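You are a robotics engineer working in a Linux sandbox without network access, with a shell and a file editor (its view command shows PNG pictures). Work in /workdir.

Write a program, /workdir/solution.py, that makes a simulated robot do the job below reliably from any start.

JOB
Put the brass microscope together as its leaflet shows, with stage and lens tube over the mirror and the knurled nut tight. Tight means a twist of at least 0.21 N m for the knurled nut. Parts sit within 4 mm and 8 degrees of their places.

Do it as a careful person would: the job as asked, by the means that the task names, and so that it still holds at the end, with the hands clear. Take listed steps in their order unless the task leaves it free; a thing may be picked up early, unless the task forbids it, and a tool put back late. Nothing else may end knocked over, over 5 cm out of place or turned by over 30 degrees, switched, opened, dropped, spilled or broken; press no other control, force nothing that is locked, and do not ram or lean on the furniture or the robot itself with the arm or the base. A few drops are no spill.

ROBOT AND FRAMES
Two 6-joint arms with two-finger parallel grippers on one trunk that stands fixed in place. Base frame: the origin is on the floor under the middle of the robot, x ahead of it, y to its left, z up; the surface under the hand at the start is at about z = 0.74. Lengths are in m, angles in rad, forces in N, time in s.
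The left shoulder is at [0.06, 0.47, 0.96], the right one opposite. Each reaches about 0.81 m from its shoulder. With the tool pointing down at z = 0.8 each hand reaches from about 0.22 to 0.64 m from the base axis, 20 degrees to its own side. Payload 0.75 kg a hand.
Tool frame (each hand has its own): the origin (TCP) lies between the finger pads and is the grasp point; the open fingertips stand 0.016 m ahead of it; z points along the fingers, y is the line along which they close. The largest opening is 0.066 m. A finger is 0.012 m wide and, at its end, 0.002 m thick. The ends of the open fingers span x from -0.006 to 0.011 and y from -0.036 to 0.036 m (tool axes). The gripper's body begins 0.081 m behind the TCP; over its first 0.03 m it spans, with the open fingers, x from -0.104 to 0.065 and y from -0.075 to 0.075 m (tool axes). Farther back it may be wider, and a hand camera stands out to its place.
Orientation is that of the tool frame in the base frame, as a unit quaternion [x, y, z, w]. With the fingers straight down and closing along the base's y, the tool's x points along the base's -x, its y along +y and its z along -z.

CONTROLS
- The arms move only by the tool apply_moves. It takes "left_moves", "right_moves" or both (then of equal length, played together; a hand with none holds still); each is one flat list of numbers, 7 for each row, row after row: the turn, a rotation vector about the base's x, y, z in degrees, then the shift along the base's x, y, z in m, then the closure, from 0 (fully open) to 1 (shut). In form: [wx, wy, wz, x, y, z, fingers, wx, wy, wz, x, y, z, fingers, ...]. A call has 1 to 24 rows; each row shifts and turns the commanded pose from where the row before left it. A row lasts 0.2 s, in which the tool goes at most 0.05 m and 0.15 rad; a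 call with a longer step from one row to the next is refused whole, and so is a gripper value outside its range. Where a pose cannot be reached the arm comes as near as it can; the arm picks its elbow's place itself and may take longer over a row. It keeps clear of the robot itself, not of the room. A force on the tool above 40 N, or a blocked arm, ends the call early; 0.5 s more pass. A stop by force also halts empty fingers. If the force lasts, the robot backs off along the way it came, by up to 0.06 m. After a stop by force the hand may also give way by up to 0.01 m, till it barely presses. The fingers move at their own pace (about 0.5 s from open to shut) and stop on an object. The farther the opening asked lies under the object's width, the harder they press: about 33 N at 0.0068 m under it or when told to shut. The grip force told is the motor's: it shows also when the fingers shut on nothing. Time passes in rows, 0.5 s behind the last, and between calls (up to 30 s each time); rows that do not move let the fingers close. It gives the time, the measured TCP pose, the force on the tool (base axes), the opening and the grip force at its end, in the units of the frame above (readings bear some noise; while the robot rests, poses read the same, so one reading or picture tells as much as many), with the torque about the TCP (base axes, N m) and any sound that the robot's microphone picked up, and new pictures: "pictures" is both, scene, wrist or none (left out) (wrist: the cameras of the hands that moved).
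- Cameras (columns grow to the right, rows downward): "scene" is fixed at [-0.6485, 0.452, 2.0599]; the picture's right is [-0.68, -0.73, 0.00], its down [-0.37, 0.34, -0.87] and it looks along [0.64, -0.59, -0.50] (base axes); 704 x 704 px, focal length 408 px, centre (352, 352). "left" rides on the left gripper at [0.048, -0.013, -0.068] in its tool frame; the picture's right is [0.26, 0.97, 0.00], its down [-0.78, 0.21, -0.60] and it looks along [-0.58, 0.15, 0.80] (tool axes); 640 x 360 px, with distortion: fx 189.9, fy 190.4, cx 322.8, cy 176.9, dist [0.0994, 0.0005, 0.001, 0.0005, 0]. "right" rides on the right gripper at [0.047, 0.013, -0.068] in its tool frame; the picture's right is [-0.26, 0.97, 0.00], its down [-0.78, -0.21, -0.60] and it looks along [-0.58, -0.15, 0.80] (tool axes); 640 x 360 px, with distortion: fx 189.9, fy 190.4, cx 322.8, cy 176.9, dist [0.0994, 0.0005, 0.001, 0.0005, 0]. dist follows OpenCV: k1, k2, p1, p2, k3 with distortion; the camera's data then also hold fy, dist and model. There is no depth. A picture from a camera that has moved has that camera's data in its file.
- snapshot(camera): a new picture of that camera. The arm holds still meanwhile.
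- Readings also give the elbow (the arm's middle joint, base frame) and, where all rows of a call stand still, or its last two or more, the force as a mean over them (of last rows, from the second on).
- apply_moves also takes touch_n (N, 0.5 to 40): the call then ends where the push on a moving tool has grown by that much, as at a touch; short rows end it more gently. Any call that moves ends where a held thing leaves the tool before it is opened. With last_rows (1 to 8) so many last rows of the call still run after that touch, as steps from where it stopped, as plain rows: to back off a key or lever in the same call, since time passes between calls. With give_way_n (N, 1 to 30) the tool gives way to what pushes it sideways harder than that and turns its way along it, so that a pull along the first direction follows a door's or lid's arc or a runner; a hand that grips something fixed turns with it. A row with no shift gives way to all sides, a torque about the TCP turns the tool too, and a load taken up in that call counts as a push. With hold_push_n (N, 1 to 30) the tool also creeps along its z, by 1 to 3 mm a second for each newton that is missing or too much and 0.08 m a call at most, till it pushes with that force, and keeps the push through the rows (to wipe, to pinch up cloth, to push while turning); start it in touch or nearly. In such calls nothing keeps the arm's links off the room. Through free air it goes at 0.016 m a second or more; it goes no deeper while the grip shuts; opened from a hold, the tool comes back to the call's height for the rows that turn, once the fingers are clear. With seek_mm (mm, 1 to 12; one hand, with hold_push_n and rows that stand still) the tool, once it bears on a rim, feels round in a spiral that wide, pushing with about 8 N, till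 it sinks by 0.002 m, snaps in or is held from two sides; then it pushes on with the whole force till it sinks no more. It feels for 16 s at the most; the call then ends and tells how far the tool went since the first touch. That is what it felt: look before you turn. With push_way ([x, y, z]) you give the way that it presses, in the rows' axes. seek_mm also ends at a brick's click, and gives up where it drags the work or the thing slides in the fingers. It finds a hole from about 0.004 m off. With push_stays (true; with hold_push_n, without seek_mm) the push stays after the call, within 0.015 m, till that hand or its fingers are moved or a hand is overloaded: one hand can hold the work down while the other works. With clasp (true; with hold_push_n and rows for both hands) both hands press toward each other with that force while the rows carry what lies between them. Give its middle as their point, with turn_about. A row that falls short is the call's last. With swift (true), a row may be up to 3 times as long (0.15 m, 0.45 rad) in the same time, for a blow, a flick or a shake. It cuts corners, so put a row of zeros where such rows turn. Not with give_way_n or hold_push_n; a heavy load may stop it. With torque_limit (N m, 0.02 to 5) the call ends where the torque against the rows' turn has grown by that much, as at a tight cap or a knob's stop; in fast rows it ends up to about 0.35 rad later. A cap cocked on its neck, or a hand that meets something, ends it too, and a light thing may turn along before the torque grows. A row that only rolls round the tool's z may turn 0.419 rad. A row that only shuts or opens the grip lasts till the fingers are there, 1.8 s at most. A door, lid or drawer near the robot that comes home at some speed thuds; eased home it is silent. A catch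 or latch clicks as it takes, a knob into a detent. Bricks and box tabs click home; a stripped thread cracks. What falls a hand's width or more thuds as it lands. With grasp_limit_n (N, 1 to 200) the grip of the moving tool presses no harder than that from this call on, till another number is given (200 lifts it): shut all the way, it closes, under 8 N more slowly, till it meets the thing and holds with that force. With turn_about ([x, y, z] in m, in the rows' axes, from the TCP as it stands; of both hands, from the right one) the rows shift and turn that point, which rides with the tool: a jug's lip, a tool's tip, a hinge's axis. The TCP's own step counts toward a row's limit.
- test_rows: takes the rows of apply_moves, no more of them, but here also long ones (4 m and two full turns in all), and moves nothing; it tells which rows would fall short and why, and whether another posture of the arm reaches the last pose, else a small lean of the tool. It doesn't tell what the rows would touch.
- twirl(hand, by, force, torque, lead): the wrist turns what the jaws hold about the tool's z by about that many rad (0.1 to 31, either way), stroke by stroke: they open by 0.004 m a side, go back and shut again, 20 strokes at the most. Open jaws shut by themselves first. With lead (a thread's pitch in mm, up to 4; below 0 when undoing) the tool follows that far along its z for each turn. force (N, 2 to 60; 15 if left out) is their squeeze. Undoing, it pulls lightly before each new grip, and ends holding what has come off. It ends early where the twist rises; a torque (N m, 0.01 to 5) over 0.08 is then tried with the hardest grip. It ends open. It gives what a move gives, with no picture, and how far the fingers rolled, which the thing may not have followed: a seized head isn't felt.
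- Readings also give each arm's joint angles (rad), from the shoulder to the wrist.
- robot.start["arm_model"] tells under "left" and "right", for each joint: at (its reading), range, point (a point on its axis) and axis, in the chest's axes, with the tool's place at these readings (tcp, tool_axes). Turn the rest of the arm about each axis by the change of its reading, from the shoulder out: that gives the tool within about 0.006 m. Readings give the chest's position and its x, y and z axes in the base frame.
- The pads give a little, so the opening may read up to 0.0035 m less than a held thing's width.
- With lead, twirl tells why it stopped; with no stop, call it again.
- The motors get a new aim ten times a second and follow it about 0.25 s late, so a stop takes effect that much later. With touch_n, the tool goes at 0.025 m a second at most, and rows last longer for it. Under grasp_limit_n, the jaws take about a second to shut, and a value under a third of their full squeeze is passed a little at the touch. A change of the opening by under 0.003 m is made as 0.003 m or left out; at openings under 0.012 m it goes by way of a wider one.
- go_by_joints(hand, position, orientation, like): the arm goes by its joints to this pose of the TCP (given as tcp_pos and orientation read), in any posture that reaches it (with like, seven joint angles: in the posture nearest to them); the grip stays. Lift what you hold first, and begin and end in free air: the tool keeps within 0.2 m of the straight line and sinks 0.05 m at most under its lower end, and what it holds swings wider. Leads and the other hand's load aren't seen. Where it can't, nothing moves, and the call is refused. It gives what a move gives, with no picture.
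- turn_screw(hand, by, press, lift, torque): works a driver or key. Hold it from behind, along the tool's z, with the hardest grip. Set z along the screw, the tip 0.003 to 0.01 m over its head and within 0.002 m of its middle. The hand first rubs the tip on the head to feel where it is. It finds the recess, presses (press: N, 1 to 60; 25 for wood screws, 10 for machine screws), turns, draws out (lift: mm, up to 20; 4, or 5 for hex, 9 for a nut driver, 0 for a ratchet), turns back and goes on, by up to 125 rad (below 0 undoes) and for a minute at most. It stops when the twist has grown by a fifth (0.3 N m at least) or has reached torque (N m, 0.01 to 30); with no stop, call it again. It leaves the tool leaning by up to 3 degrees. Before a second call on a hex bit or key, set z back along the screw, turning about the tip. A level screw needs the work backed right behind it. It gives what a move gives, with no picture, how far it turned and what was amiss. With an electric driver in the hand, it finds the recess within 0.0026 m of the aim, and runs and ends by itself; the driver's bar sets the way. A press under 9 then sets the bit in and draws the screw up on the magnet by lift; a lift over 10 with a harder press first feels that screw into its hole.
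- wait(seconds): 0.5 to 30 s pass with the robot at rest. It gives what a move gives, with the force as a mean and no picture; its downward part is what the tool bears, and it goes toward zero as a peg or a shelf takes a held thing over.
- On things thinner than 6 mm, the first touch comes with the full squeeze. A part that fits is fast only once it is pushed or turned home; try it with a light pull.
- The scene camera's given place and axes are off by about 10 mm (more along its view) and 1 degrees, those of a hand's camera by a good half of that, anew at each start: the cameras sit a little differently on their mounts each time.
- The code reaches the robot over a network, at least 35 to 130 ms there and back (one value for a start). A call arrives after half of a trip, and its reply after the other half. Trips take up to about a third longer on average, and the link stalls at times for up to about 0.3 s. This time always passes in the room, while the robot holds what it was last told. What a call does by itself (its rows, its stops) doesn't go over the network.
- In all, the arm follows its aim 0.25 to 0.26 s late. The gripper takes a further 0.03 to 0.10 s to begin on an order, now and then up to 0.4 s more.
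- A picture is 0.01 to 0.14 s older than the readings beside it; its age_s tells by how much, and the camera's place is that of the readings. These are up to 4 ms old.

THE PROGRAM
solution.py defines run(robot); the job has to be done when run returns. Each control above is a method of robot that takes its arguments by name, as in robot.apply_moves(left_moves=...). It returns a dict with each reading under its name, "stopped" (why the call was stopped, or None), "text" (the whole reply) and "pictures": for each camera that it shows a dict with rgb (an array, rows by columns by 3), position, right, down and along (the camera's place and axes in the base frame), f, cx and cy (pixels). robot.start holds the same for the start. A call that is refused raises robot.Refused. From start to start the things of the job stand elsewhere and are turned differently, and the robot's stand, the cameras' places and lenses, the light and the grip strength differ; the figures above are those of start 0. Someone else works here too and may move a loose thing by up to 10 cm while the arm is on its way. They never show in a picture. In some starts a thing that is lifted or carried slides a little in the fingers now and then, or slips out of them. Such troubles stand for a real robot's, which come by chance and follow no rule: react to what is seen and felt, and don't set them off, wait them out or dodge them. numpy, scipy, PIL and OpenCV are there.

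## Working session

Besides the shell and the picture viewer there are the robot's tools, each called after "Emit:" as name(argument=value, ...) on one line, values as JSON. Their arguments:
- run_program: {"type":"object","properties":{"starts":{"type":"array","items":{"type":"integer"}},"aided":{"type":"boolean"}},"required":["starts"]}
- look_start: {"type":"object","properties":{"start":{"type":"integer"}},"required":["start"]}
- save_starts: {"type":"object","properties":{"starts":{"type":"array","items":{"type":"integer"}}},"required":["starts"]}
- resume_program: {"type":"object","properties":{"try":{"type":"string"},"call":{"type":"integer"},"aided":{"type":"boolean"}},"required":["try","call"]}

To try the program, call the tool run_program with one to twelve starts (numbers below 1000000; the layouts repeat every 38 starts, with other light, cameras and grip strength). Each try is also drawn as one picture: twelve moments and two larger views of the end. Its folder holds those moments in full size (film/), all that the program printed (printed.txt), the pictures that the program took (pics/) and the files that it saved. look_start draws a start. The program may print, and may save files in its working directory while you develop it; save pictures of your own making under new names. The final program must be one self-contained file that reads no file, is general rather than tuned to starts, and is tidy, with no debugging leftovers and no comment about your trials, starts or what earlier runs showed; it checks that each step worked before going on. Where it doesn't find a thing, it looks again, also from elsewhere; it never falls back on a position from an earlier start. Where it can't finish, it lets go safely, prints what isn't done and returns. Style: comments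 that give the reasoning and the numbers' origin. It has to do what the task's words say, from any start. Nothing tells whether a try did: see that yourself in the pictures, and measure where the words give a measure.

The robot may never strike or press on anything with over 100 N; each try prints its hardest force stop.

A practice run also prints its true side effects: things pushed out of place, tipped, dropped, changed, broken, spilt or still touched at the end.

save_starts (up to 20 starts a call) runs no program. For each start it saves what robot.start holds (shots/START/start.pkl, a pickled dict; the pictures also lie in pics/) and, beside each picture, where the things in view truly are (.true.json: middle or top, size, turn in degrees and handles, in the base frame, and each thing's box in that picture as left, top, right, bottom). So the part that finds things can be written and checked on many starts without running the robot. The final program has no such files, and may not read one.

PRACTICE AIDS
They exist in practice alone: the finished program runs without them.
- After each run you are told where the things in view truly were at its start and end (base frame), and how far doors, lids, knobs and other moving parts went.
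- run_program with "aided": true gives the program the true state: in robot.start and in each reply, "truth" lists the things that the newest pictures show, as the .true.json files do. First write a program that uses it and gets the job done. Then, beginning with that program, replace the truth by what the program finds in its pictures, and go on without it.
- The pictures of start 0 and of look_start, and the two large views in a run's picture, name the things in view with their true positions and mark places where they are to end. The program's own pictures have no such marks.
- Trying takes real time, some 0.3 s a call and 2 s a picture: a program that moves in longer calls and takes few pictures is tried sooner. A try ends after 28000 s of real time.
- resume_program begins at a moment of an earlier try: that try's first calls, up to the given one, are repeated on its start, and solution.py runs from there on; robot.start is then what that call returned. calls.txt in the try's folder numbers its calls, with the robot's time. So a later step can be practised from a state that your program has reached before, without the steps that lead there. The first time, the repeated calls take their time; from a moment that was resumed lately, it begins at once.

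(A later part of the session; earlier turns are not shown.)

```bash
cd /workdir; cat src/j_sight.py
```

```text
# ------------------------------------------------------------------ looking about
# How a part may slide and swing between the pads, in the tool frame.
SLIDES = [shift(x * MM, 0, z * MM) @ shift(*FINGERTIP) @ about(1, swing * DEG) @ shift(*-FINGERTIP)
          for x in range(-24, 25, 12) for z in range(0, 31, 10) for swing in (-25, 0, 25)]


def in_pads(local, turn, move):
    """The covariance of a held part that shifts between the pads; the deviations go by the tool's axes."""
    change = carry_change(inv(local) @ shift(*FINGERTIP - (0, 0, 9 * MM)))
    return change @ spread(np.multiply(turn, DEG), np.multiply(move, MM)) @ change.T


def on_level(place, turn, move, tilt=0.1 * DEG, rise=0.3 * MM):
    """The covariance of a thing that rests on something level."""
    axes = carry_change(pose(place[:3, :3].T))
    return axes @ spread((tilt, tilt, turn), (move, move, rise)) @ axes.T


def resting(name, place):
    """The nearest pose in which a thing rests on the table."""
    part = PARTS[name]
    rests = spun = np.array(part.rests)
    if part.round:
        spun = np.array([rest @ about(2, np.arctan2(*rest[2, 1::-1]) - np.arctan2(*place[2, 1::-1])) for rest in rests])
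    nearest = np.argmax(spun[:, 2, :3] @ place[2, :3])
    return shift(*place[:2, 3]) @ about(2, heading(place @ inv(spun[nearest]))) @ rests[nearest]


class Sight(Rig):
    """Takes the hands about the table, and keeps the belief in step with their pictures."""
    # The share of a thing's outline that has to show: it is mostly 0.7 to 0.9 at its place, and under 0.5 elsewhere.
    GOOD = 0.55
    MIDDLE = np.array([0.48, 0.04, TABLE])  # of what both hands can reach

    def __init__(self, robot):
        super().__init__(robot)
        self.clutter, self.table = np.zeros((0, 3)), np.ones(CELLS, bool)
        self.doubted = set()  # things that may no longer be where they are believed to be
        self.covered = set()  # things that hardly show, and that can't leave their place
        self.confirmed = set()  # things that didn't show in a picture, but were then found where they were
        self.misses = collections.Counter()  # how many views in a row have failed to show each thing
        self.random = np.random.default_rng(0)

    def places(self):
        return {name: self.belief.place(name) for name in self.belief.things()}

    def known(self):
        return {name: place for name, place in self.places().items() if not {name, self.belief.parent[name]} & self.doubted}

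    def scene(self):
        return Scene(self.hands, self.places(), self.clutter, self.table)

    def travel(self, hand, tool, gap=None):
        goal = hand.joints_for(tool)
        if hand.arm.room(goal) < -0.08:
            raise Trouble(f"the {hand.side} hand can't reach that far")
        carried = hand.holds and (hand.holds, self.belief.local[hand.holds])
        way = self.scene().way(hand, goal, max(hand.gap, gap or 0), carried)
        if gap:
            hand.closure = max(0, 1 - gap / FULL_GAP)
        hand.follow(way, 0.025 if carried else 0.04)

    def park(self, hand):
        """High up in front of its own shoulder, clear of the work and of the other arm."""
        tool = pose(aimed(0, np.pi), hand.arm.shoulder * (1, 0.95, 1) + (0.22, 0, 0.06))
        if norm((hand.place - tool)[:3, 3]) > 0.05:
            self.travel(hand, tool)

    def go(self, hand, tool, gap=None):
        for other in self.hands.values():
            if other is not hand:
                self.park(other)
        self.travel(hand, tool, gap)

    def stand(self, name, place, turn=3 * DEG, move=4 * MM):
        """Believe that a thing rests on the table at about this place."""
        place = resting(name, place)
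        self.belief.add(name, None, place, np.zeros((6, 6)))
        self.belief.loosen(name, on_level(place, turn, move))

    def fit_at(self, view, name, places, covariance, held=False):
        """Look for a thing's edges in a view, with everything at about these places."""
        from_room = inv(view.camera)
        others = [(PARTS[other].solids, from_room @ place) for other, place in places.items() if other != name]
        view.hidden = np.zeros_like(view.fingers) if held else view.fingers
        if held:
            # The camera looks right past the fingers' roots, which are modelled too generously for that.
            others.append((fingers(view.gap)[:2], view.tool))

        def on_table(rays):
            rays = rays @ from_room[:3, :3]
            far = (TABLE - view.camera[2, 3]) / np.minimum(rays[:, 2:], -1e-3)
            return (far[:, 0] < 1) & self.table[cells_of(view.camera[:3, 3] + far * rays)]

        return Fit(view, PARTS[name].solids, from_room @ places[name], covariance, others, on_table)

    def fit(self, view, name, extra=np.zeros((6, 6)), aside=np.eye(4)):
        """Look for a thing's edges near where it is believed to be, or `aside` from there."""
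        camera = view.side + " camera"
        view.camera = self.belief.place(camera)
        covariance = 1.5 * self.belief.doubt(camera, name) + spread(0.3 * DEG, 0.5 * MM) + extra
        places = {**self.places(), name: self.belief.place(name) @ aside}
        return self.fit_at(view, name, places, covariance, self.belief.parent[name] == view.side)

    def follow_slide(self, view, name, fit):
        """The fit of a held part, after allowing for a slide between the pads if the picture speaks for one.

        From so near, the picture tells a small tilt worse than the way of taking hold did."""
        belief, local = self.belief, self.belief.local[name]
        slide, aside = in_pads(local, (2, 12, 3), (4, 1, 4)), np.eye(4)
        best = self.fit(view, name, slide).score
        if max(best, fit.score) < self.GOOD + 0.12:
            # Among so many tries a wrong one may look fair, so it takes a clear match.
            least = max(best, fit.score, self.GOOD) + 0.1
            for way in SLIDES:
                if PARTS[name].body.distance(FINGERTIP[None], way @ local)[0] < 4 * MM:
                    far = self.fit(view, name, slide, inv(local) @ way @ local)
                    if far.score > least and far.count > 0.25 * far.whole:
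                        best = least = far.score
                        aside = changed(inv(local) @ way @ local, far.step)
        if best < max(self.GOOD, fit.score + 0.06):
            return fit
        print('   SLID', len(self.robot.log) - 1, name, f'{fit.score:.2f} {best:.2f}', difference(local, local @ aside) * U) #DBG
        belief.local[name] = local @ aside
        belief.loosen(name, slide)
        return self.fit(view, name)

    def take_in(self, view, name, fit):
        # What the model's own errors leave open, more so along the line of sight.
        sight = inv(fit.place)[:3, 3]
        noise = spread(0.25 * DEG, 0.15 * MM)
        noise[3:, 3:] += np.outer(sight, sight) * 0.003 ** 2
        self.belief.measure(view.side + " camera", name, fit.information, fit.pull, noise)

    def frame(self, view):
        """Note where a view's camera was, and what the fingers hide in it."""
        view.camera = self.belief.place(view.side + " camera")
        view.tool = inv(self.belief.local[view.side + " camera"])
        view.hidden = view.fingers = cv2.dilate(view.cover(fingers(view.gap), view.tool), np.ones((7, 7), np.uint8))

    def register(self, view, wanted=()):
        """Correct the belief by the things in a view, and tell which of them showed."""
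        belief, shown = self.belief, []
        self.frame(view)
        for name in belief.things():
            if {name, belief.parent[name]} & self.doubted or name in self.covered:
                continue
            # The mirror's thin brass hardly stands out from the block.
            fit, good = self.fit(view, name), self.GOOD - 0.1 * (name == "mirror")
            if belief.parent[name] == view.side:
                fit = self.follow_slide(view, name, fit)
            elif name in wanted and (fit.score < 0.7 or fit.surprise > 25):
                nudge = spread(np.array([2, 2, 8]) * DEG, np.array([6, 6, 3]) * MM)
                if self.fit(view, name, nudge).score > max(self.GOOD, fit.score) + 0.07:
                    belief.loosen(name, nudge)
                    fit = self.fit(view, name)
            # A small piece of an outline can match a wrong edge, so it has to be clear and just where it is expected.
            enough = 25 if fit.score > 0.75 and fit.surprise < 5 else np.clip(0.25 * fit.whole, 25, 150)
            if fit.score > good and fit.count > enough:
                self.take_in(view, name, fit)
                shown.append(name)
                self.misses[name] = 0
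            elif fit.score < good - 0.15 and fit.count > max(40, 0.4 * fit.whole):
                self.misses[name] += 1
        self.frame(view)
        return shown

    def review(self, views):
        """Go through earlier views again, with what is known now."""
        for view in views:
            self.belief.set_joints(view.side, view.joints)
            self.register(view)
        for hand in self.hands.values():
            self.belief.set_joints(hand.side, hand.joints)

    def look(self, hand, *wanted):
        """Take a picture, in which the wanted things have to be where they are believed to be."""
        shown = self.register(self.picture(hand), wanted)
        # What it carries may hide the foot, and vouches for it.
        shown += [self.belief.parent[name] for name in shown]
        missing = [name for name in wanted if name not in shown and name not in self.confirmed]
        if missing:
            raise Trouble(f"the {missing[0]} isn't where it was", *missing)

    def mind_misses(self, most, names=PARTS):
        gone = [name for name in names if self.misses[name] >= most]
        self.misses.subtract({name: self.misses[name] for name in gone})
        if gone:
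            raise Trouble(f"the {gone[0]} no longer shows where it was", *gone)

    def viewpoints(self, hand, target, count, bearings=(0, 7), distances=(0.03, 0.24), heights=(0.27, 0.32)):
        """Tool poses from which the camera looks at a point, and which differ as much as they can."""
        around, roll, away, height = self.random.uniform(*np.transpose([bearings, (0, 7), distances, heights]), (3000, 4)).T
        eyes = np.c_[target[0] + away * np.cos(around), target[1] + away * np.sin(around), TABLE + height]
        cameras = about(2, around) @ about(1, np.pi + np.arctan2(away, height)) @ about(2, roll)
        cameras[:, :3, 3] = eyes
        tools = cameras @ inv(mount(hand.side))
        joints = hand.joints_for(tools)
        fine = ((hand.arm.room(joints) > 0.15) & (np.abs(joints[:, 3]) < 0.9) & (np.abs(joints[:, 5]) < 2.3)
                & (lean_of(tools) < 42 * DEG) & (eyes[:, 0] > 0.17) & (tools[:, 2, 3] > TABLE + heights[0] - 0.06))
        if not len(self.clutter):
            # Till the table is mapped, keep to this side of the post: the leaflet stands behind it.
            fine &= eyes[:, 0] < (self.belief.place("foot")[0, 3] + 0.03 if self.belief.things() else 0.4)
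        tools, marks = tools[fine], np.c_[eyes, 0.04 * joints][fine]
        scene, chosen = self.scene(), []
        apart = 1 + norm(marks - marks.sum(0) / max(1, len(marks)))
        while len(chosen) < count and apart.max(initial=0) > 0:
            number = apart.argmax()
            if scene.clearance(hand, hand.joints_for(tools[number]), FULL_GAP) > 18 * MM:
                chosen.append(tools[number])
                apart = np.minimum(apart, norm(marks - marks[number]))
            apart[number] = 0
        return sorted(chosen, key=lambda tool: hand.joints_for(tool)[5])

    def tour(self, hand, target, count):
        """Pictures of a point from several sides."""
        views = []
        for tool in self.viewpoints(hand, target, count):
            self.go(hand, tool, FULL_GAP)
            views.append(self.picture(hand))
            self.register(views[-1])
        return views

    def spot_foot(self, view):
        """Find the foot in one view of a hand whose error is still unknown; that takes out most of the error."""
        foot, belief = PARTS["foot"], self.belief
        self.frame(view)
        colours = Colours([view], {}, self.MIDDLE, 0.3, 0.06)
        fits = [self.fit_at(view, "foot", {"foot": place}, on_level(place, 7 * DEG, 5 * MM, 3 * DEG, 8 * MM))
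                for place in colours.likeliest(foot, list(colours.on_table(foot, foot.rests[0], self.table)), 6)]
        fit = max((fit for fit in fits if fit.count > max(120, 0.3 * fit.whole)), key=lambda fit: fit.score, default=None)
        if fit is None or fit.score < self.GOOD + 0.05:
            return False
        if "foot" not in belief.things():
            self.stand("foot", view.camera @ fit.place, 10 * DEG, 40 * MM)
        for _ in range(2):
            belief.know(view.side + " camera", "foot", fit.place, 1.5 * DEG, 3 * MM)
        return "foot" in self.register(view)

    def calibrate(self, hand):
        """Views of the foot from several sides, after a first one that shows it well."""
        for tool in [None, *self.viewpoints(hand, self.MIDDLE, 4), *self.viewpoints(hand, self.MIDDLE, 6)]:
            if tool is not None:
                self.go(hand, tool, FULL_GAP)
            view = self.picture(hand)
            if self.spot_foot(view):
                return [view, *self.tour(hand, apply(self.belief.place("foot"), (0.04, 0, 0)), 4)]
        raise Trouble(f"the {hand.side} camera doesn't find the microscope's foot")

    def with_load(self, name, place):
        """Where everything is if this thing, with what it carries, is at this place."""
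        places = self.places()
        for other in places:
            if self.belief.parent[other] == name:
                places[other] = place @ self.belief.local[other]
        return {**places, name: place}

    def match(self, views, name, place):
        """The pose near this one that suits the views, and the share of the outline that shows in the better ones."""
        points = apply(place, PARTS[name].inside)
        sizes = []
        for view in views:
            view.hidden = view.fingers
            sizes.append(max(0, pixels_of(view, points)[1].mean() - 0.5) / norm(view.camera[:3, 3] - points[0]))
        views = [views[number] for number in np.argsort(sizes)[::-1][:7] if sizes[number] > 0]
        # Only what rests on the table is known to stand level.
        free = points[:, 2].min() > TABLE + 6 * MM
        for turn, move in ((7 * DEG, 3 * MM), (1.5 * DEG, 1.2 * MM)):
            covariance = on_level(place, turn, move, turn / 3 if free else 0.5 * DEG, move if free else 0.8 * MM)
            fits = [(view, self.fit_at(view, name, self.with_load(name, place), covariance)) for view in views]
            fits = sorted((each for each in fits if each[1].count > 25), key=lambda each: -each[1].score)
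            fits = fits[:max(3, (2 * len(fits) + 2) // 3)]
            score = np.average([fit.score for _, fit in fits], weights=[fit.count for _, fit in fits]) if len(fits) > 1 else 0
            if score < self.GOOD - 0.1:
                break
            place = changed(place, np.median([fit.step for _, fit in fits], 0))
            place = place if free else resting(name, place)
        return score, place

    def candidates(self, colours, name, table, count):
        """Where a part may be: on the table, in the block, and if it was found before, also where it
        was, on the way to its seat, or lying on the table or on the block."""
        part, places = PARTS[name], self.places()
        # A part hides up to 8 cm of the table round its middle.
        open_cells = ndimage.distance_transform_edt(~ndimage.binary_fill_holes(table)) * CELL < 0.08
        open_cells[[0, -1]] = open_cells[:, [0, -1]] = False
        for other in set(places) - self.doubted - {name}:
            cloud = apply(places[other], PARTS[other].points)
            open_cells &= distance_map(cloud[cloud[:, 2] < TABLE + 10 * MM]) > 6 * MM
        found = colours.likeliest(part, list(colours.on_table(part, part.rests[0], open_cells)), count)
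        if name == "block":
            # Its colour tells little about where its ends are, and which is which.
            found = [place @ shift(x) @ turn for place in found[:count // 3] for x in np.arange(-4, 5) * 16 * MM for turn in TURNS[::12]]
        if name == "mirror" and "block" in places:
            found += list(places["block"] @ PEG_HOLE @ TURNS)
        if name in places:
            found.append(places[name])
        if name in places and name in ORDER:
            seat = places["foot"] @ part.seat
            found += list(seat @ TURNS) if name == "mirror" else [raised(seat, z) for z in np.arange(-7 * MM, part.travel, 7 * MM)]
            found += colours.likeliest(part, [place for rest in part.rests[1:] for place in colours.on_table(part, rest, open_cells)], 2 * count)
            if "block" in places:
                top = distance_map(apply(places["block"], PARTS["block"].points)) < 2 * CELL
                rests = [raised(rest, PARTS["block"].height) for rest in part.rests]
                found += colours.likeliest(part, [place for rest in rests for place in colours.on_table(part, rest, top)], count)
        return found

    def overlap(self, name, place):
        """How much of a thing at this place would lie inside one that is known."""
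        points, most = apply(place, PARTS[name].inside), 0
        for other in set(self.belief.things()) - self.doubted - {name}:
            local = apply(inv(self.belief.place(other)), points)
            # Only above the table can one part sit in another's hole.
            inside = PARTS[other].stuff_at(local) >= 0 if points[:, 2].min() > TABLE + 6 * MM else PARTS[other].body.distance(local) < 0
            most = max(most, inside.mean() * (self.belief.parent[other] != name))
        return most

    def search(self, views, colours, names, table):
        """Find these things in the views; returns the ones that are still missing.

        The clearest finds count first. They rule out false ones, and show where the mirror may stand."""
        missing = set(names)
        for count, least in ((4, self.GOOD + 0.15), (4, self.GOOD + 0.1), (10, self.GOOD + 0.05)):
            found = [(*self.match(views, name, place), name) for name in PARTS if name in missing
                     for place in self.candidates(colours, name, table, count)]
            for score, place, name in sorted(found, key=lambda each: -each[0]):
                if score > 0.45: print('    cand', count, name, f'{score:.2f}', place[:3, 3] * 1000, place[2, :3], round(heading(place) / DEG), round(self.overlap(name, place), 2)) #DBG
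                if name in missing and score > least and self.overlap(name, place) < 0.25:
                    missing.remove(name)
                    self.doubted.discard(name)
                    self.settle(name, place)
        return missing

    def settle(self, name, place):
        """Believe that a thing is where it was just found."""
        belief = self.belief
        if name in belief.things() and norm(difference(belief.place(name), place)[3:]) < 4 * MM:
            self.confirmed.add(name)
        if apply(place, PARTS[name].inside)[:, 2].min() < TABLE + 6 * MM:
            self.stand(name, place, 2 * DEG, 2 * MM)
            return
        base = "foot" if norm((inv(belief.place("foot") @ PARTS[name].seat) @ place)[:2, 3]) < 15 * MM else "block"
        belief.add(name, base, inv(belief.place(base)) @ place, np.zeros((6, 6)))
        belief.loosen(name, spread(2 * DEG, 1.5 * MM))

    def survey(self):
        """Find the kit and map the table."""
        views = []
        for hand, aside in zip(self.hands.values(), ((0, 0.18, 0), (0, -0.23, 0))):
            views += self.calibrate(hand)
            views += self.tour(hand, apply(self.belief.place("foot"), (0.07, 0, 0)) + aside, 3)
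        for attempt in range(4):
            self.review(views)
            colours = Colours(views, self.known(), self.MIDDLE, 0.44, 0.07)
            missing = self.search(views, colours, set(PARTS) - set(self.belief.things()), map_table(views, self.places())[0])
            if not missing:
                break
            # Someone may have moved a thing meanwhile, so the oldest views make way for new ones.
            views = views[len(views) // 2:]
            for hand, side in zip(self.hands.values(), (1, -1)):
                views += self.tour(hand, self.MIDDLE + (0.1 * (-1) ** attempt, 0.2 * side, 0), 5)
        self.review(views)
        self.table, self.clutter = map_table(views, self.places())
        if missing - {"block"}:
            raise Trouble(f"the {' and the '.join(sorted(missing))} can't be found")

    def find_again(self):
        """Look round the doubted things' last places, and then farther afield."""
        for x, y in ((0, 0), (0, 0), (0, 0), (-0.1, 0.15), (-0.1, -0.15), (0.1, 0.15), (0.1, -0.15)):
            first = next(name for name in PARTS if name in self.doubted)
            middle = np.r_[self.belief.place(first)[:2, 3] + (x, y), TABLE]
            hands = sorted((hand for hand in self.hands.values() if not hand.holds), key=lambda hand: norm(hand.arm.shoulder - middle))
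            # What is out of reach is looked at from nearer by.
            views = []
            for hand, target in ((hand, middle + part * (self.MIDDLE - (0.1, 0, 0) - middle)) for part in (0, 0.3, 0.6) for hand in hands):
                if len(views) < 4:
                    views += self.tour(hand, target, 6 - len(views))
            colours = Colours(views, self.known(), middle, 0.24, 0.13)
            # What the foot or the block carries can be found only after it.
            for names in ({"foot", "block"}, set(ORDER)):
                if "foot" not in self.doubted or "foot" in names:
                    self.search(views, colours, names & self.doubted, self.table)
                    self.review(views)
            if not self.doubted:
                return
        raise Hopeless(f"the {' and the '.join(sorted(self.doubted))} can't be found")
```

```bash
cd /workdir; cp -r src dev/src_v11; grep -n "MOVE\|TROUBLE\|rests" runs/038_start1/dbg.txt | tail -12; awk '/MOVE.*tube/{c++} c==1' runs/038_start1/dbg.txt | head -110 | cut -c1-150
```

```text
97:MOVE 198 right column seat lean 25 [ -0.04  -0.15  64.71 126.69 219.28  81.58]
127:  rests [  2.43   0.33 150.15  -0.12  -0.23  -0.01] [column [0.406, 0.069, 0.84] 86 t2]
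128:MOVE 266 left arm seat lean 5 [   0.07   -0.09    0.34 -133.36 -158.73  115.55]
147:  rests [-0.52  1.19 -0.14 -0.12  0.02  1.86] [arm [0.375, 0.069, 0.867] -89 t3]
148:MOVE 316 right nut seat lean 25 [  0.16  -0.08 -38.4   71.88  76.72 141.03]
161:  rests [ -0.32  -1.28 134.87  -0.22   2.71   1.29] [nut [0.409, 0.064, 0.889] 104 t0]
182:MOVE 666 left tube seat lean 0 [ -0.02  -0.16   7.59  89.35 -50.58  82.91]
267:TROUBLE 859 the tube didn't go in
268:MOVE 867 left tube seat lean 0 [  0.03   2.47   0.1   -4.45  -1.55 -84.36]
317:  rests [ -0.54   0.11 -90.28   0.23  -0.67   2.74] [tube [0.345, 0.066, 0.879] 105 t0]
318:MOVE 939 right eyepiece seat lean 25 [  0.04   0.07  79.31  32.32 291.88 174.22]
332:  rests [  2.4   -0.23 -45.07   0.89   1.67   1.93] [eyepiece [0.345, 0.065, 0.931] -49 t0]
MOVE 666 left tube seat lean 0 [ -0.02  -0.16   7.59  89.35 -50.58  82.91]
   BIAS 2.265177896182988 0.9114459732814709
     pre 689 [ 0.81 -0.6   8.93] -3.7174196395946435
     pre 691 [ 1.55 -0.63  4.54] -5.469918070683706
      692 0 [ 0.75 -0.03 56.57] [0. 0. 0.] push 4.0
      693 0 [-0.97 -0.36 54.01] [0. 0. 0.] push 3.8
      694 0 [-0.16  0.57 49.04] [0. 0. 0.] push 4.6
      695 0 [-0.76 -0.02 47.4 ] [0. 0. 0.] push 4.1
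      696 0 [-0.62  0.42 44.72] [0. 0. 0.] push 5.5
      697 0 [-1.32  2.66 43.48] [0. 0. 0.] push 6.3
      698 0 [-0.86  0.02 43.49] [0. 0. 0.] push 7.9
      699 1 [ 0.34  0.65 43.02] [0. 0. 0.] push 10.0
      700 2 [ 0.34  0.55 42.92] [-0.33  0.3   0.  ] push 10.0
      702 3 [ 0.6   0.71 42.1 ] [ 0.06 -0.63  0.  ] push 10.0
      703 4 [ 0.6   0.71 42.1 ] [0.47 0.62 0.  ] push 10.0
       rub 705 1.0 [2.5 2.5] [1.4  0.04] [-1.7  -1.26 39.17]
      706 5 [-1.33 -1.05 35.77] [-0.89 -0.16  0.  ] push 10.0
      707 5 [-0.98 -0.83 31.25] [-0.89 -0.16  0.  ] push 10.0
      708 0 [ 0.49  0.05 25.48] [0. 0. 0.] push 10.9
      709 0 [ 0.13 -0.19 25.04] [0. 0. 0.] push 11.0
      710 1 [-0.47 -0.53 24.71] [0. 0. 0.] push 14.3
      711 2 [-0.63 -0.8  23.09] [-0.33  0.3   0.  ] push 17.7
      712 0 [-0.65 -0.61 21.33] [0. 0. 0.] push 20.0
      713 0 [-0.56 -0.51 21.15] [0. 0. 0.] push 20.0
      714 1 [-0.04 -0.23 18.58] [0. 0. 0.] push 20.0
      715 0 [-0.04 -0.28 18.28] [0. 0. 0.] push 20.0
      716 1 [ 0.01 -0.05 17.9 ] [0. 0. 0.] push 20.0
      717 2 [-0.17 -0.1  17.59] [-0.33  0.3   0.  ] push 20.0
      719 3 [-0.28 -0.8  15.67] [ 0.06 -0.63  0.  ] push 20.0
      720 0 [ 0.11 -0.06 11.19] [0. 0. 0.] push 20.0
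      721 0 [-0.23 -0.19 10.5 ] [0. 0. 0.] push 20.0
      722 1 [-0.51 -0.42  5.84] [0. 0. 0.] push 20.0
      723 0 [-0.53 -0.46  3.94] [0. 0. 0.] push 20.0
      724 0 [-0.38 -0.8   3.9 ] [0. 0. 0.] push 20.0
      725 1 [-0.38 -0.8   3.9 ] [0. 0. 0.] push 20.0
      726 2 [-0.38 -0.78  3.9 ] [-0.33  0.3   0.  ] push 20.0
      728 3 [-0.6  -0.97  4.43] [ 0.06 -0.63  0.  ] push 20.0
      729 4 [-0.62 -0.91  4.44] [0.47 0.62 0.  ] push 20.0
       rub 735 1.0 [2.3  3.68] [0.26 0.07] [-0.29 -1.09  4.37]
      736 5 [-0.29 -1.09  4.37] [-0.89 -0.16  0.  ] push 20.0
      737 6 [-0.15 -0.97  4.39] [ 0.85 -0.54  0.  ] push 20.0
       rub 743 1.4 [3.37 4.85] [0.83 0.25] [-0.16 -0.48  4.23]
      744 7 [-0.36 -0.61  4.3 ] [-0.26  0.97  0.  ] push 20.0
      745 8 [-0.23 -0.72  4.37] [-0.46 -0.89  0.  ] push 20.0
       rub 751 1.8 [3.65 6.12] [0.58 0.21] [ 0.06 -0.95  4.33]
      752 9 [-0.29 -1.03  4.32] [0.95 0.35 0.  ] push 20.0
      753 10 [-0.04 -0.82  4.43] [-0.93  0.38  0.  ] push 20.0
       rub 759 2.2 [4.26 7.62] [1.78 0.67] [ 0.57 -0.13  3.93]
      760 11 [ 0.91 -0.24  4.21] [ 0.43 -0.91  0.  ] push 20.0
      761 12 [ 0.25 -0.56  4.15] [0.3  0.96 0.  ] push 20.0
       rub 768 2.6 [4.47 8.38] [1.93 1.01] [-0.67 -0.16  4.51]
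      769 13 [-0.67 -0.06  4.51] [-0.87 -0.5   0.  ] push 20.0
      770 14 [-0.79 -0.02  4.52] [ 0.98 -0.22  0.  ] push 20.0
       rub 776 3.0 [4.8 9. ] [3.24 1.26] [0.4  0.52 4.11]
      777 15 [0.25 0.4  4.09] [-0.58  0.82  0.  ] push 20.0
      778 16 [0.25 0.31 4.09] [-0.13 -1.    0.  ] push 20.0
       rub 784 3.4 [4.69 9.  ] [2.34 0.84] [0.78 0.39 3.95]
      785 17 [0.5  0.39 4.02] [0.77 0.65 0.  ] push 20.0
      786 18 [0.66 0.39 4.03] [-1.01  0.04  0.  ] push 20.0
       rub 792 3.8 [5.22 9.  ] [2.06 0.85] [0.74 0.19 3.46]
      793 19 [0.56 0.11 3.53] [ 0.71 -0.71  0.  ] push 20.0
      794 20 [0.56 0.2  3.54] [-0.05  1.01  0.  ] push 20.0
       rub 800 0.2 [6.09 9.  ] [1.01 0.25] [0.7  0.01 3.43]
      801 21 [0.7  0.11 3.44] [-0.64 -0.77  0.  ] push 20.0
      802 22 [0.81 0.1  3.43] [1.   0.13 0.  ] push 20.0
       rub 809 0.6 [5.68 9.  ] [1.05 0.38] [ 0.85 -0.41  4.  ]
      810 23 [ 0.65 -0.44  3.98] [-0.83  0.57  0.  ] push 20.0
      811 24 [ 0.44 -0.56  4.05] [ 0.22 -0.98  0.  ] push 20.0
       rub 817 1.0 [5.46 9.  ] [0.94 0.37] [ 0.27 -0.54  3.79]
      818 25 [-0.07 -0.68  3.86] [0.5  0.87 0.  ] push 20.0
      819 26 [ 0.35 -0.7   3.76] [-0.96 -0.31  0.  ] push 20.0
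       rub 825 1.4 [5.48 9.  ] [1.11 0.31] [ 0.54 -0.64  3.69]
      826 27 [ 0.49 -0.87  3.74] [ 0.91 -0.42  0.  ] push 20.0
      827 28 [ 0.43 -0.8   3.65] [-0.39  0.93  0.  ] push 20.0
       rub 833 1.8 [5.63 9.  ] [1.43 0.37] [-0.18 -0.89  3.44]
      834 29 [-0.38 -0.81  3.45] [-0.34 -0.95  0.  ] push 20.0
      835 30 [ 0.09 -0.64  3.24] [0.89 0.47 0.  ] push 20.0
       rub 841 2.2 [5.81 9.  ] [1.69 0.48] [ 0.75 -0.32  3.61]
      842 31 [ 0.85 -0.31  3.61] [-0.97  0.26  0.  ] push 20.0
      843 32 [ 0.88 -0.16  3.63] [ 0.55 -0.85  0.  ] push 20.0
       rub 850 2.6 [6.07 9.  ] [1.65 0.42] [ 0.53 -0.36  3.87]
      851 33 [ 0.34 -0.59  3.83] [0.17 0.99 0.  ] push 20.0
      852 34 [ 0.06 -0.77  3.8 ] [-0.79 -0.62  0.  ] push 20.0
       rub 858 3.0 [6.54 9.  ] [2.29 0.77] [-0.35 -0.64  3.5 ]
      859 35 [-0.29 -0.6   3.48] [ 1.   -0.08  0.  ] push 20.0
TROUBLE 859 the tube didn't go in
```

```bash
cd /workdir; grep -n "round nut\|stroke\|TROUBLE" runs/038_start4/dbg.txt | cut -c1-260; cat dev/rep.sh; cat dev/calls.py
```

```text
173:   round nut 482 [-0.66  0.31 -2.  ] left 7.9 friction 0.08 [nut [0.428, -0.064, 0.889] -127 t0] [foot [0.386, -0.063, 0.814] -91 t0]
174:      stroke 490 turned 240 [ 0.01 -0.02  0.04  0.01  0.04  0.02] gap 29.0>29.2 drift [ 0.59 -0.35 -0.3 ] [nut [0.428, -0.064, 0.888] -7 t0] [foot [0.386, -0.063, 0.814] -91 t0]
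175:   round nut 509 [ 0.37 -0.87 -4.09] left 7.2 friction 0.09 [nut [0.428, -0.064, 0.888] -7 t0] [foot [0.386, -0.063, 0.814] -91 t0]
176:TROUBLE 509 the fingers didn't get round the nut
177:   round nut 534 [-0.57  0.55 -1.48] left 7.2 friction 0.08 [nut [0.428, -0.064, 0.888] -7 t0] [foot [0.386, -0.063, 0.814] -91 t0]
178:      stroke 542 turned 240 [0.   0.05 0.04 0.   0.01 0.03] gap 29.0>29.0 drift [-0.4   0.3  -0.59] [nut [0.428, -0.064, 0.887] 115 t0] [foot [0.386, -0.063, 0.814] -91 t0]
179:   round nut 559 [ 0.82 -0.22 -0.48] left 6.3 friction 0.09 [nut [0.428, -0.064, 0.887] 116 t0] [foot [0.386, -0.063, 0.814] -91 t0]
180:      stroke 567 turned 240 [-0.01 -0.01  0.   -0.02  0.01 -0.  ] gap 29.0>29.0 drift [-2.29  1.6  -0.66] [nut [0.428, -0.064, 0.886] -121 t0] [foot [0.386, -0.063, 0.814] -91 t0]
181:   round nut 590 [ 0.19 -1.11 -4.17] left 5.5 friction 0.09 [nut [0.428, -0.064, 0.886] -121 t0] [foot [0.386, -0.063, 0.814] -91 t0]
182:TROUBLE 590 the fingers didn't get round the nut
183:   round nut 617 [-0.91  0.09 -3.29] left 5.4 friction 0.07 [nut [0.428, -0.064, 0.886] -121 t0] [foot [0.386, -0.063, 0.814] -91 t0]
184:      stroke 625 turned 240 [ 0.02  0.06  0.01  0.02  0.04 -0.  ] gap 28.8>28.3 drift [ 0.38 -0.22 -0.76] [nut [0.428, -0.064, 0.886] 5 t0] [foot [0.386, -0.063, 0.814] -91 t0]
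185:   round nut 641 [-0.43 -0.   -0.4 ] left 4.5 friction 0.07 [nut [0.428, -0.064, 0.886] 6 t0] [foot [0.386, -0.063, 0.814] -91 t0]
186:      stroke 649 turned 240 [0.03 0.05 0.04 0.04 0.04 0.03] gap 28.3>28.3 drift [-1.02  1.62 -0.44] [nut [0.428, -0.064, 0.885] 127 t0] [foot [0.386, -0.063, 0.814] -91 t0]
187:   round nut 666 [ 0.42 -0.52 -2.46] left 3.7 friction 0.09 [nut [0.428, -0.064, 0.885] 127 t0] [foot [0.386, -0.063, 0.814] -91 t0]
188:      stroke 674 turned 240 [ 0.01 -0.    0.04  0.02  0.04 -0.03] gap 28.3>28.3 drift [-1.86  1.32 -0.34] [nut [0.428, -0.065, 0.884] -112 t0] [foot [0.386, -0.063, 0.815] -91 t0]
189:   round nut 690 [-0.07 -0.49 -3.81] left 2.9 friction 0.07 [nut [0.428, -0.064, 0.884] -112 t0] [foot [0.386, -0.063, 0.814] -91 t0]
190:      stroke 698 turned 240 [0.03 0.03 0.04 0.04 0.   0.04] gap 28.3>28.3 drift [-1.37  0.63 -0.36] [nut [0.428, -0.065, 0.883] 8 t0] [foot [0.386, -0.064, 0.815] -91 t0]
191:   round nut 715 [ 0.12  0.61 -2.45] left 2.0 friction 0.07 [nut [0.429, -0.065, 0.883] 7 t0] [foot [0.386, -0.064, 0.814] -92 t0]
192:      stroke 723 turned 241 [0.04 0.04 0.01 0.04 0.04 0.01] gap 28.3>28.3 drift [-1.92  1.42 -0.77] [nut [0.429, -0.065, 0.882] 127 t0] [foot [0.386, -0.064, 0.814] -92 t0]
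193:   round nut 741 [0.74 0.26 0.67] left 1.2 friction 0.06 [nut [0.429, -0.065, 0.882] 127 t0] [foot [0.386, -0.064, 0.814] -92 t0]
194:      stroke 785 turned 240 [0.02 0.05 0.06 0.03 0.03 0.08 0.05 0.02 0.03 0.04 0.06 0.06] gap 28.3>28.3 drift [-2.22  1.77 -0.67] [nut [0.429, -0.065, 0.881] -113 t0] [foot [0.386, -0.064, 0.814] -92 t0]
195:   round nut 803 [-0.01  0.96 -2.63] left 0.2 friction 0.05 [nut [0.429, -0.065, 0.881] -113 t0] [foot [0.386, -0.064, 0.814] -92 t0]
196:      stroke 819 turned 34 [0.14 0.09 0.11 0.19 0.19 0.19 0.25 0.24 0.29 0.28 0.34 0.4 ] gap 28.3>28.3 drift [-0.15 -0.33 -0.02] [nut [0.429, -0.065, 0.881] -146 t0] [foot [0.386, -0.064, 0.814] -92 t0]
# short report of runs: rep.sh PREFIX
cd /workdir/runs; for d in $1*; do echo "== $d"; grep -E "^(MOVE|DROP|TROUBLE|DONE|GIVEUP|Traceback|[A-Za-z.]*Error)|SOUND|hard " $d/dbg.txt | awk '/^MOVE/{printf "%s:%s.%s>%s/%s ",$2,substr($3,1,1),substr($4,1,3),substr($5,1,1),$7; next}{print "\n  " substr($0,1,250)}'; done
exec(open('/workdir/dev/env2.py').read())
L=load(sys.argv[1]); a,b=int(sys.argv[2]),int(sys.argv[3])
for h in SIDES:
    C=None
    for i,e,rows,q in commands(L,h):
        if rows: C=rows[-1]
        if not a<=i<=b or not rows: continue
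        r=e[2]; T=ARMS[h].tool(q)
        print(h[0],i,len(rows),'p',(T[:3,3]*1000).round(1),'q',q.round(2),'lead',(difference(T,ARMS[h].tool(C))*U).round(1),'F',np.round(r[h+'_ft_force'],0),'tw %.2f'%(T[:3,2]@r[h+'_ft_torque']),'gap %.1f'%(r[h+'_finger_gap']*1000),'P' if r.get('pictures') else '',r.get('stopped') or '',r.get('sound') or r.get('sounds') or '')
```

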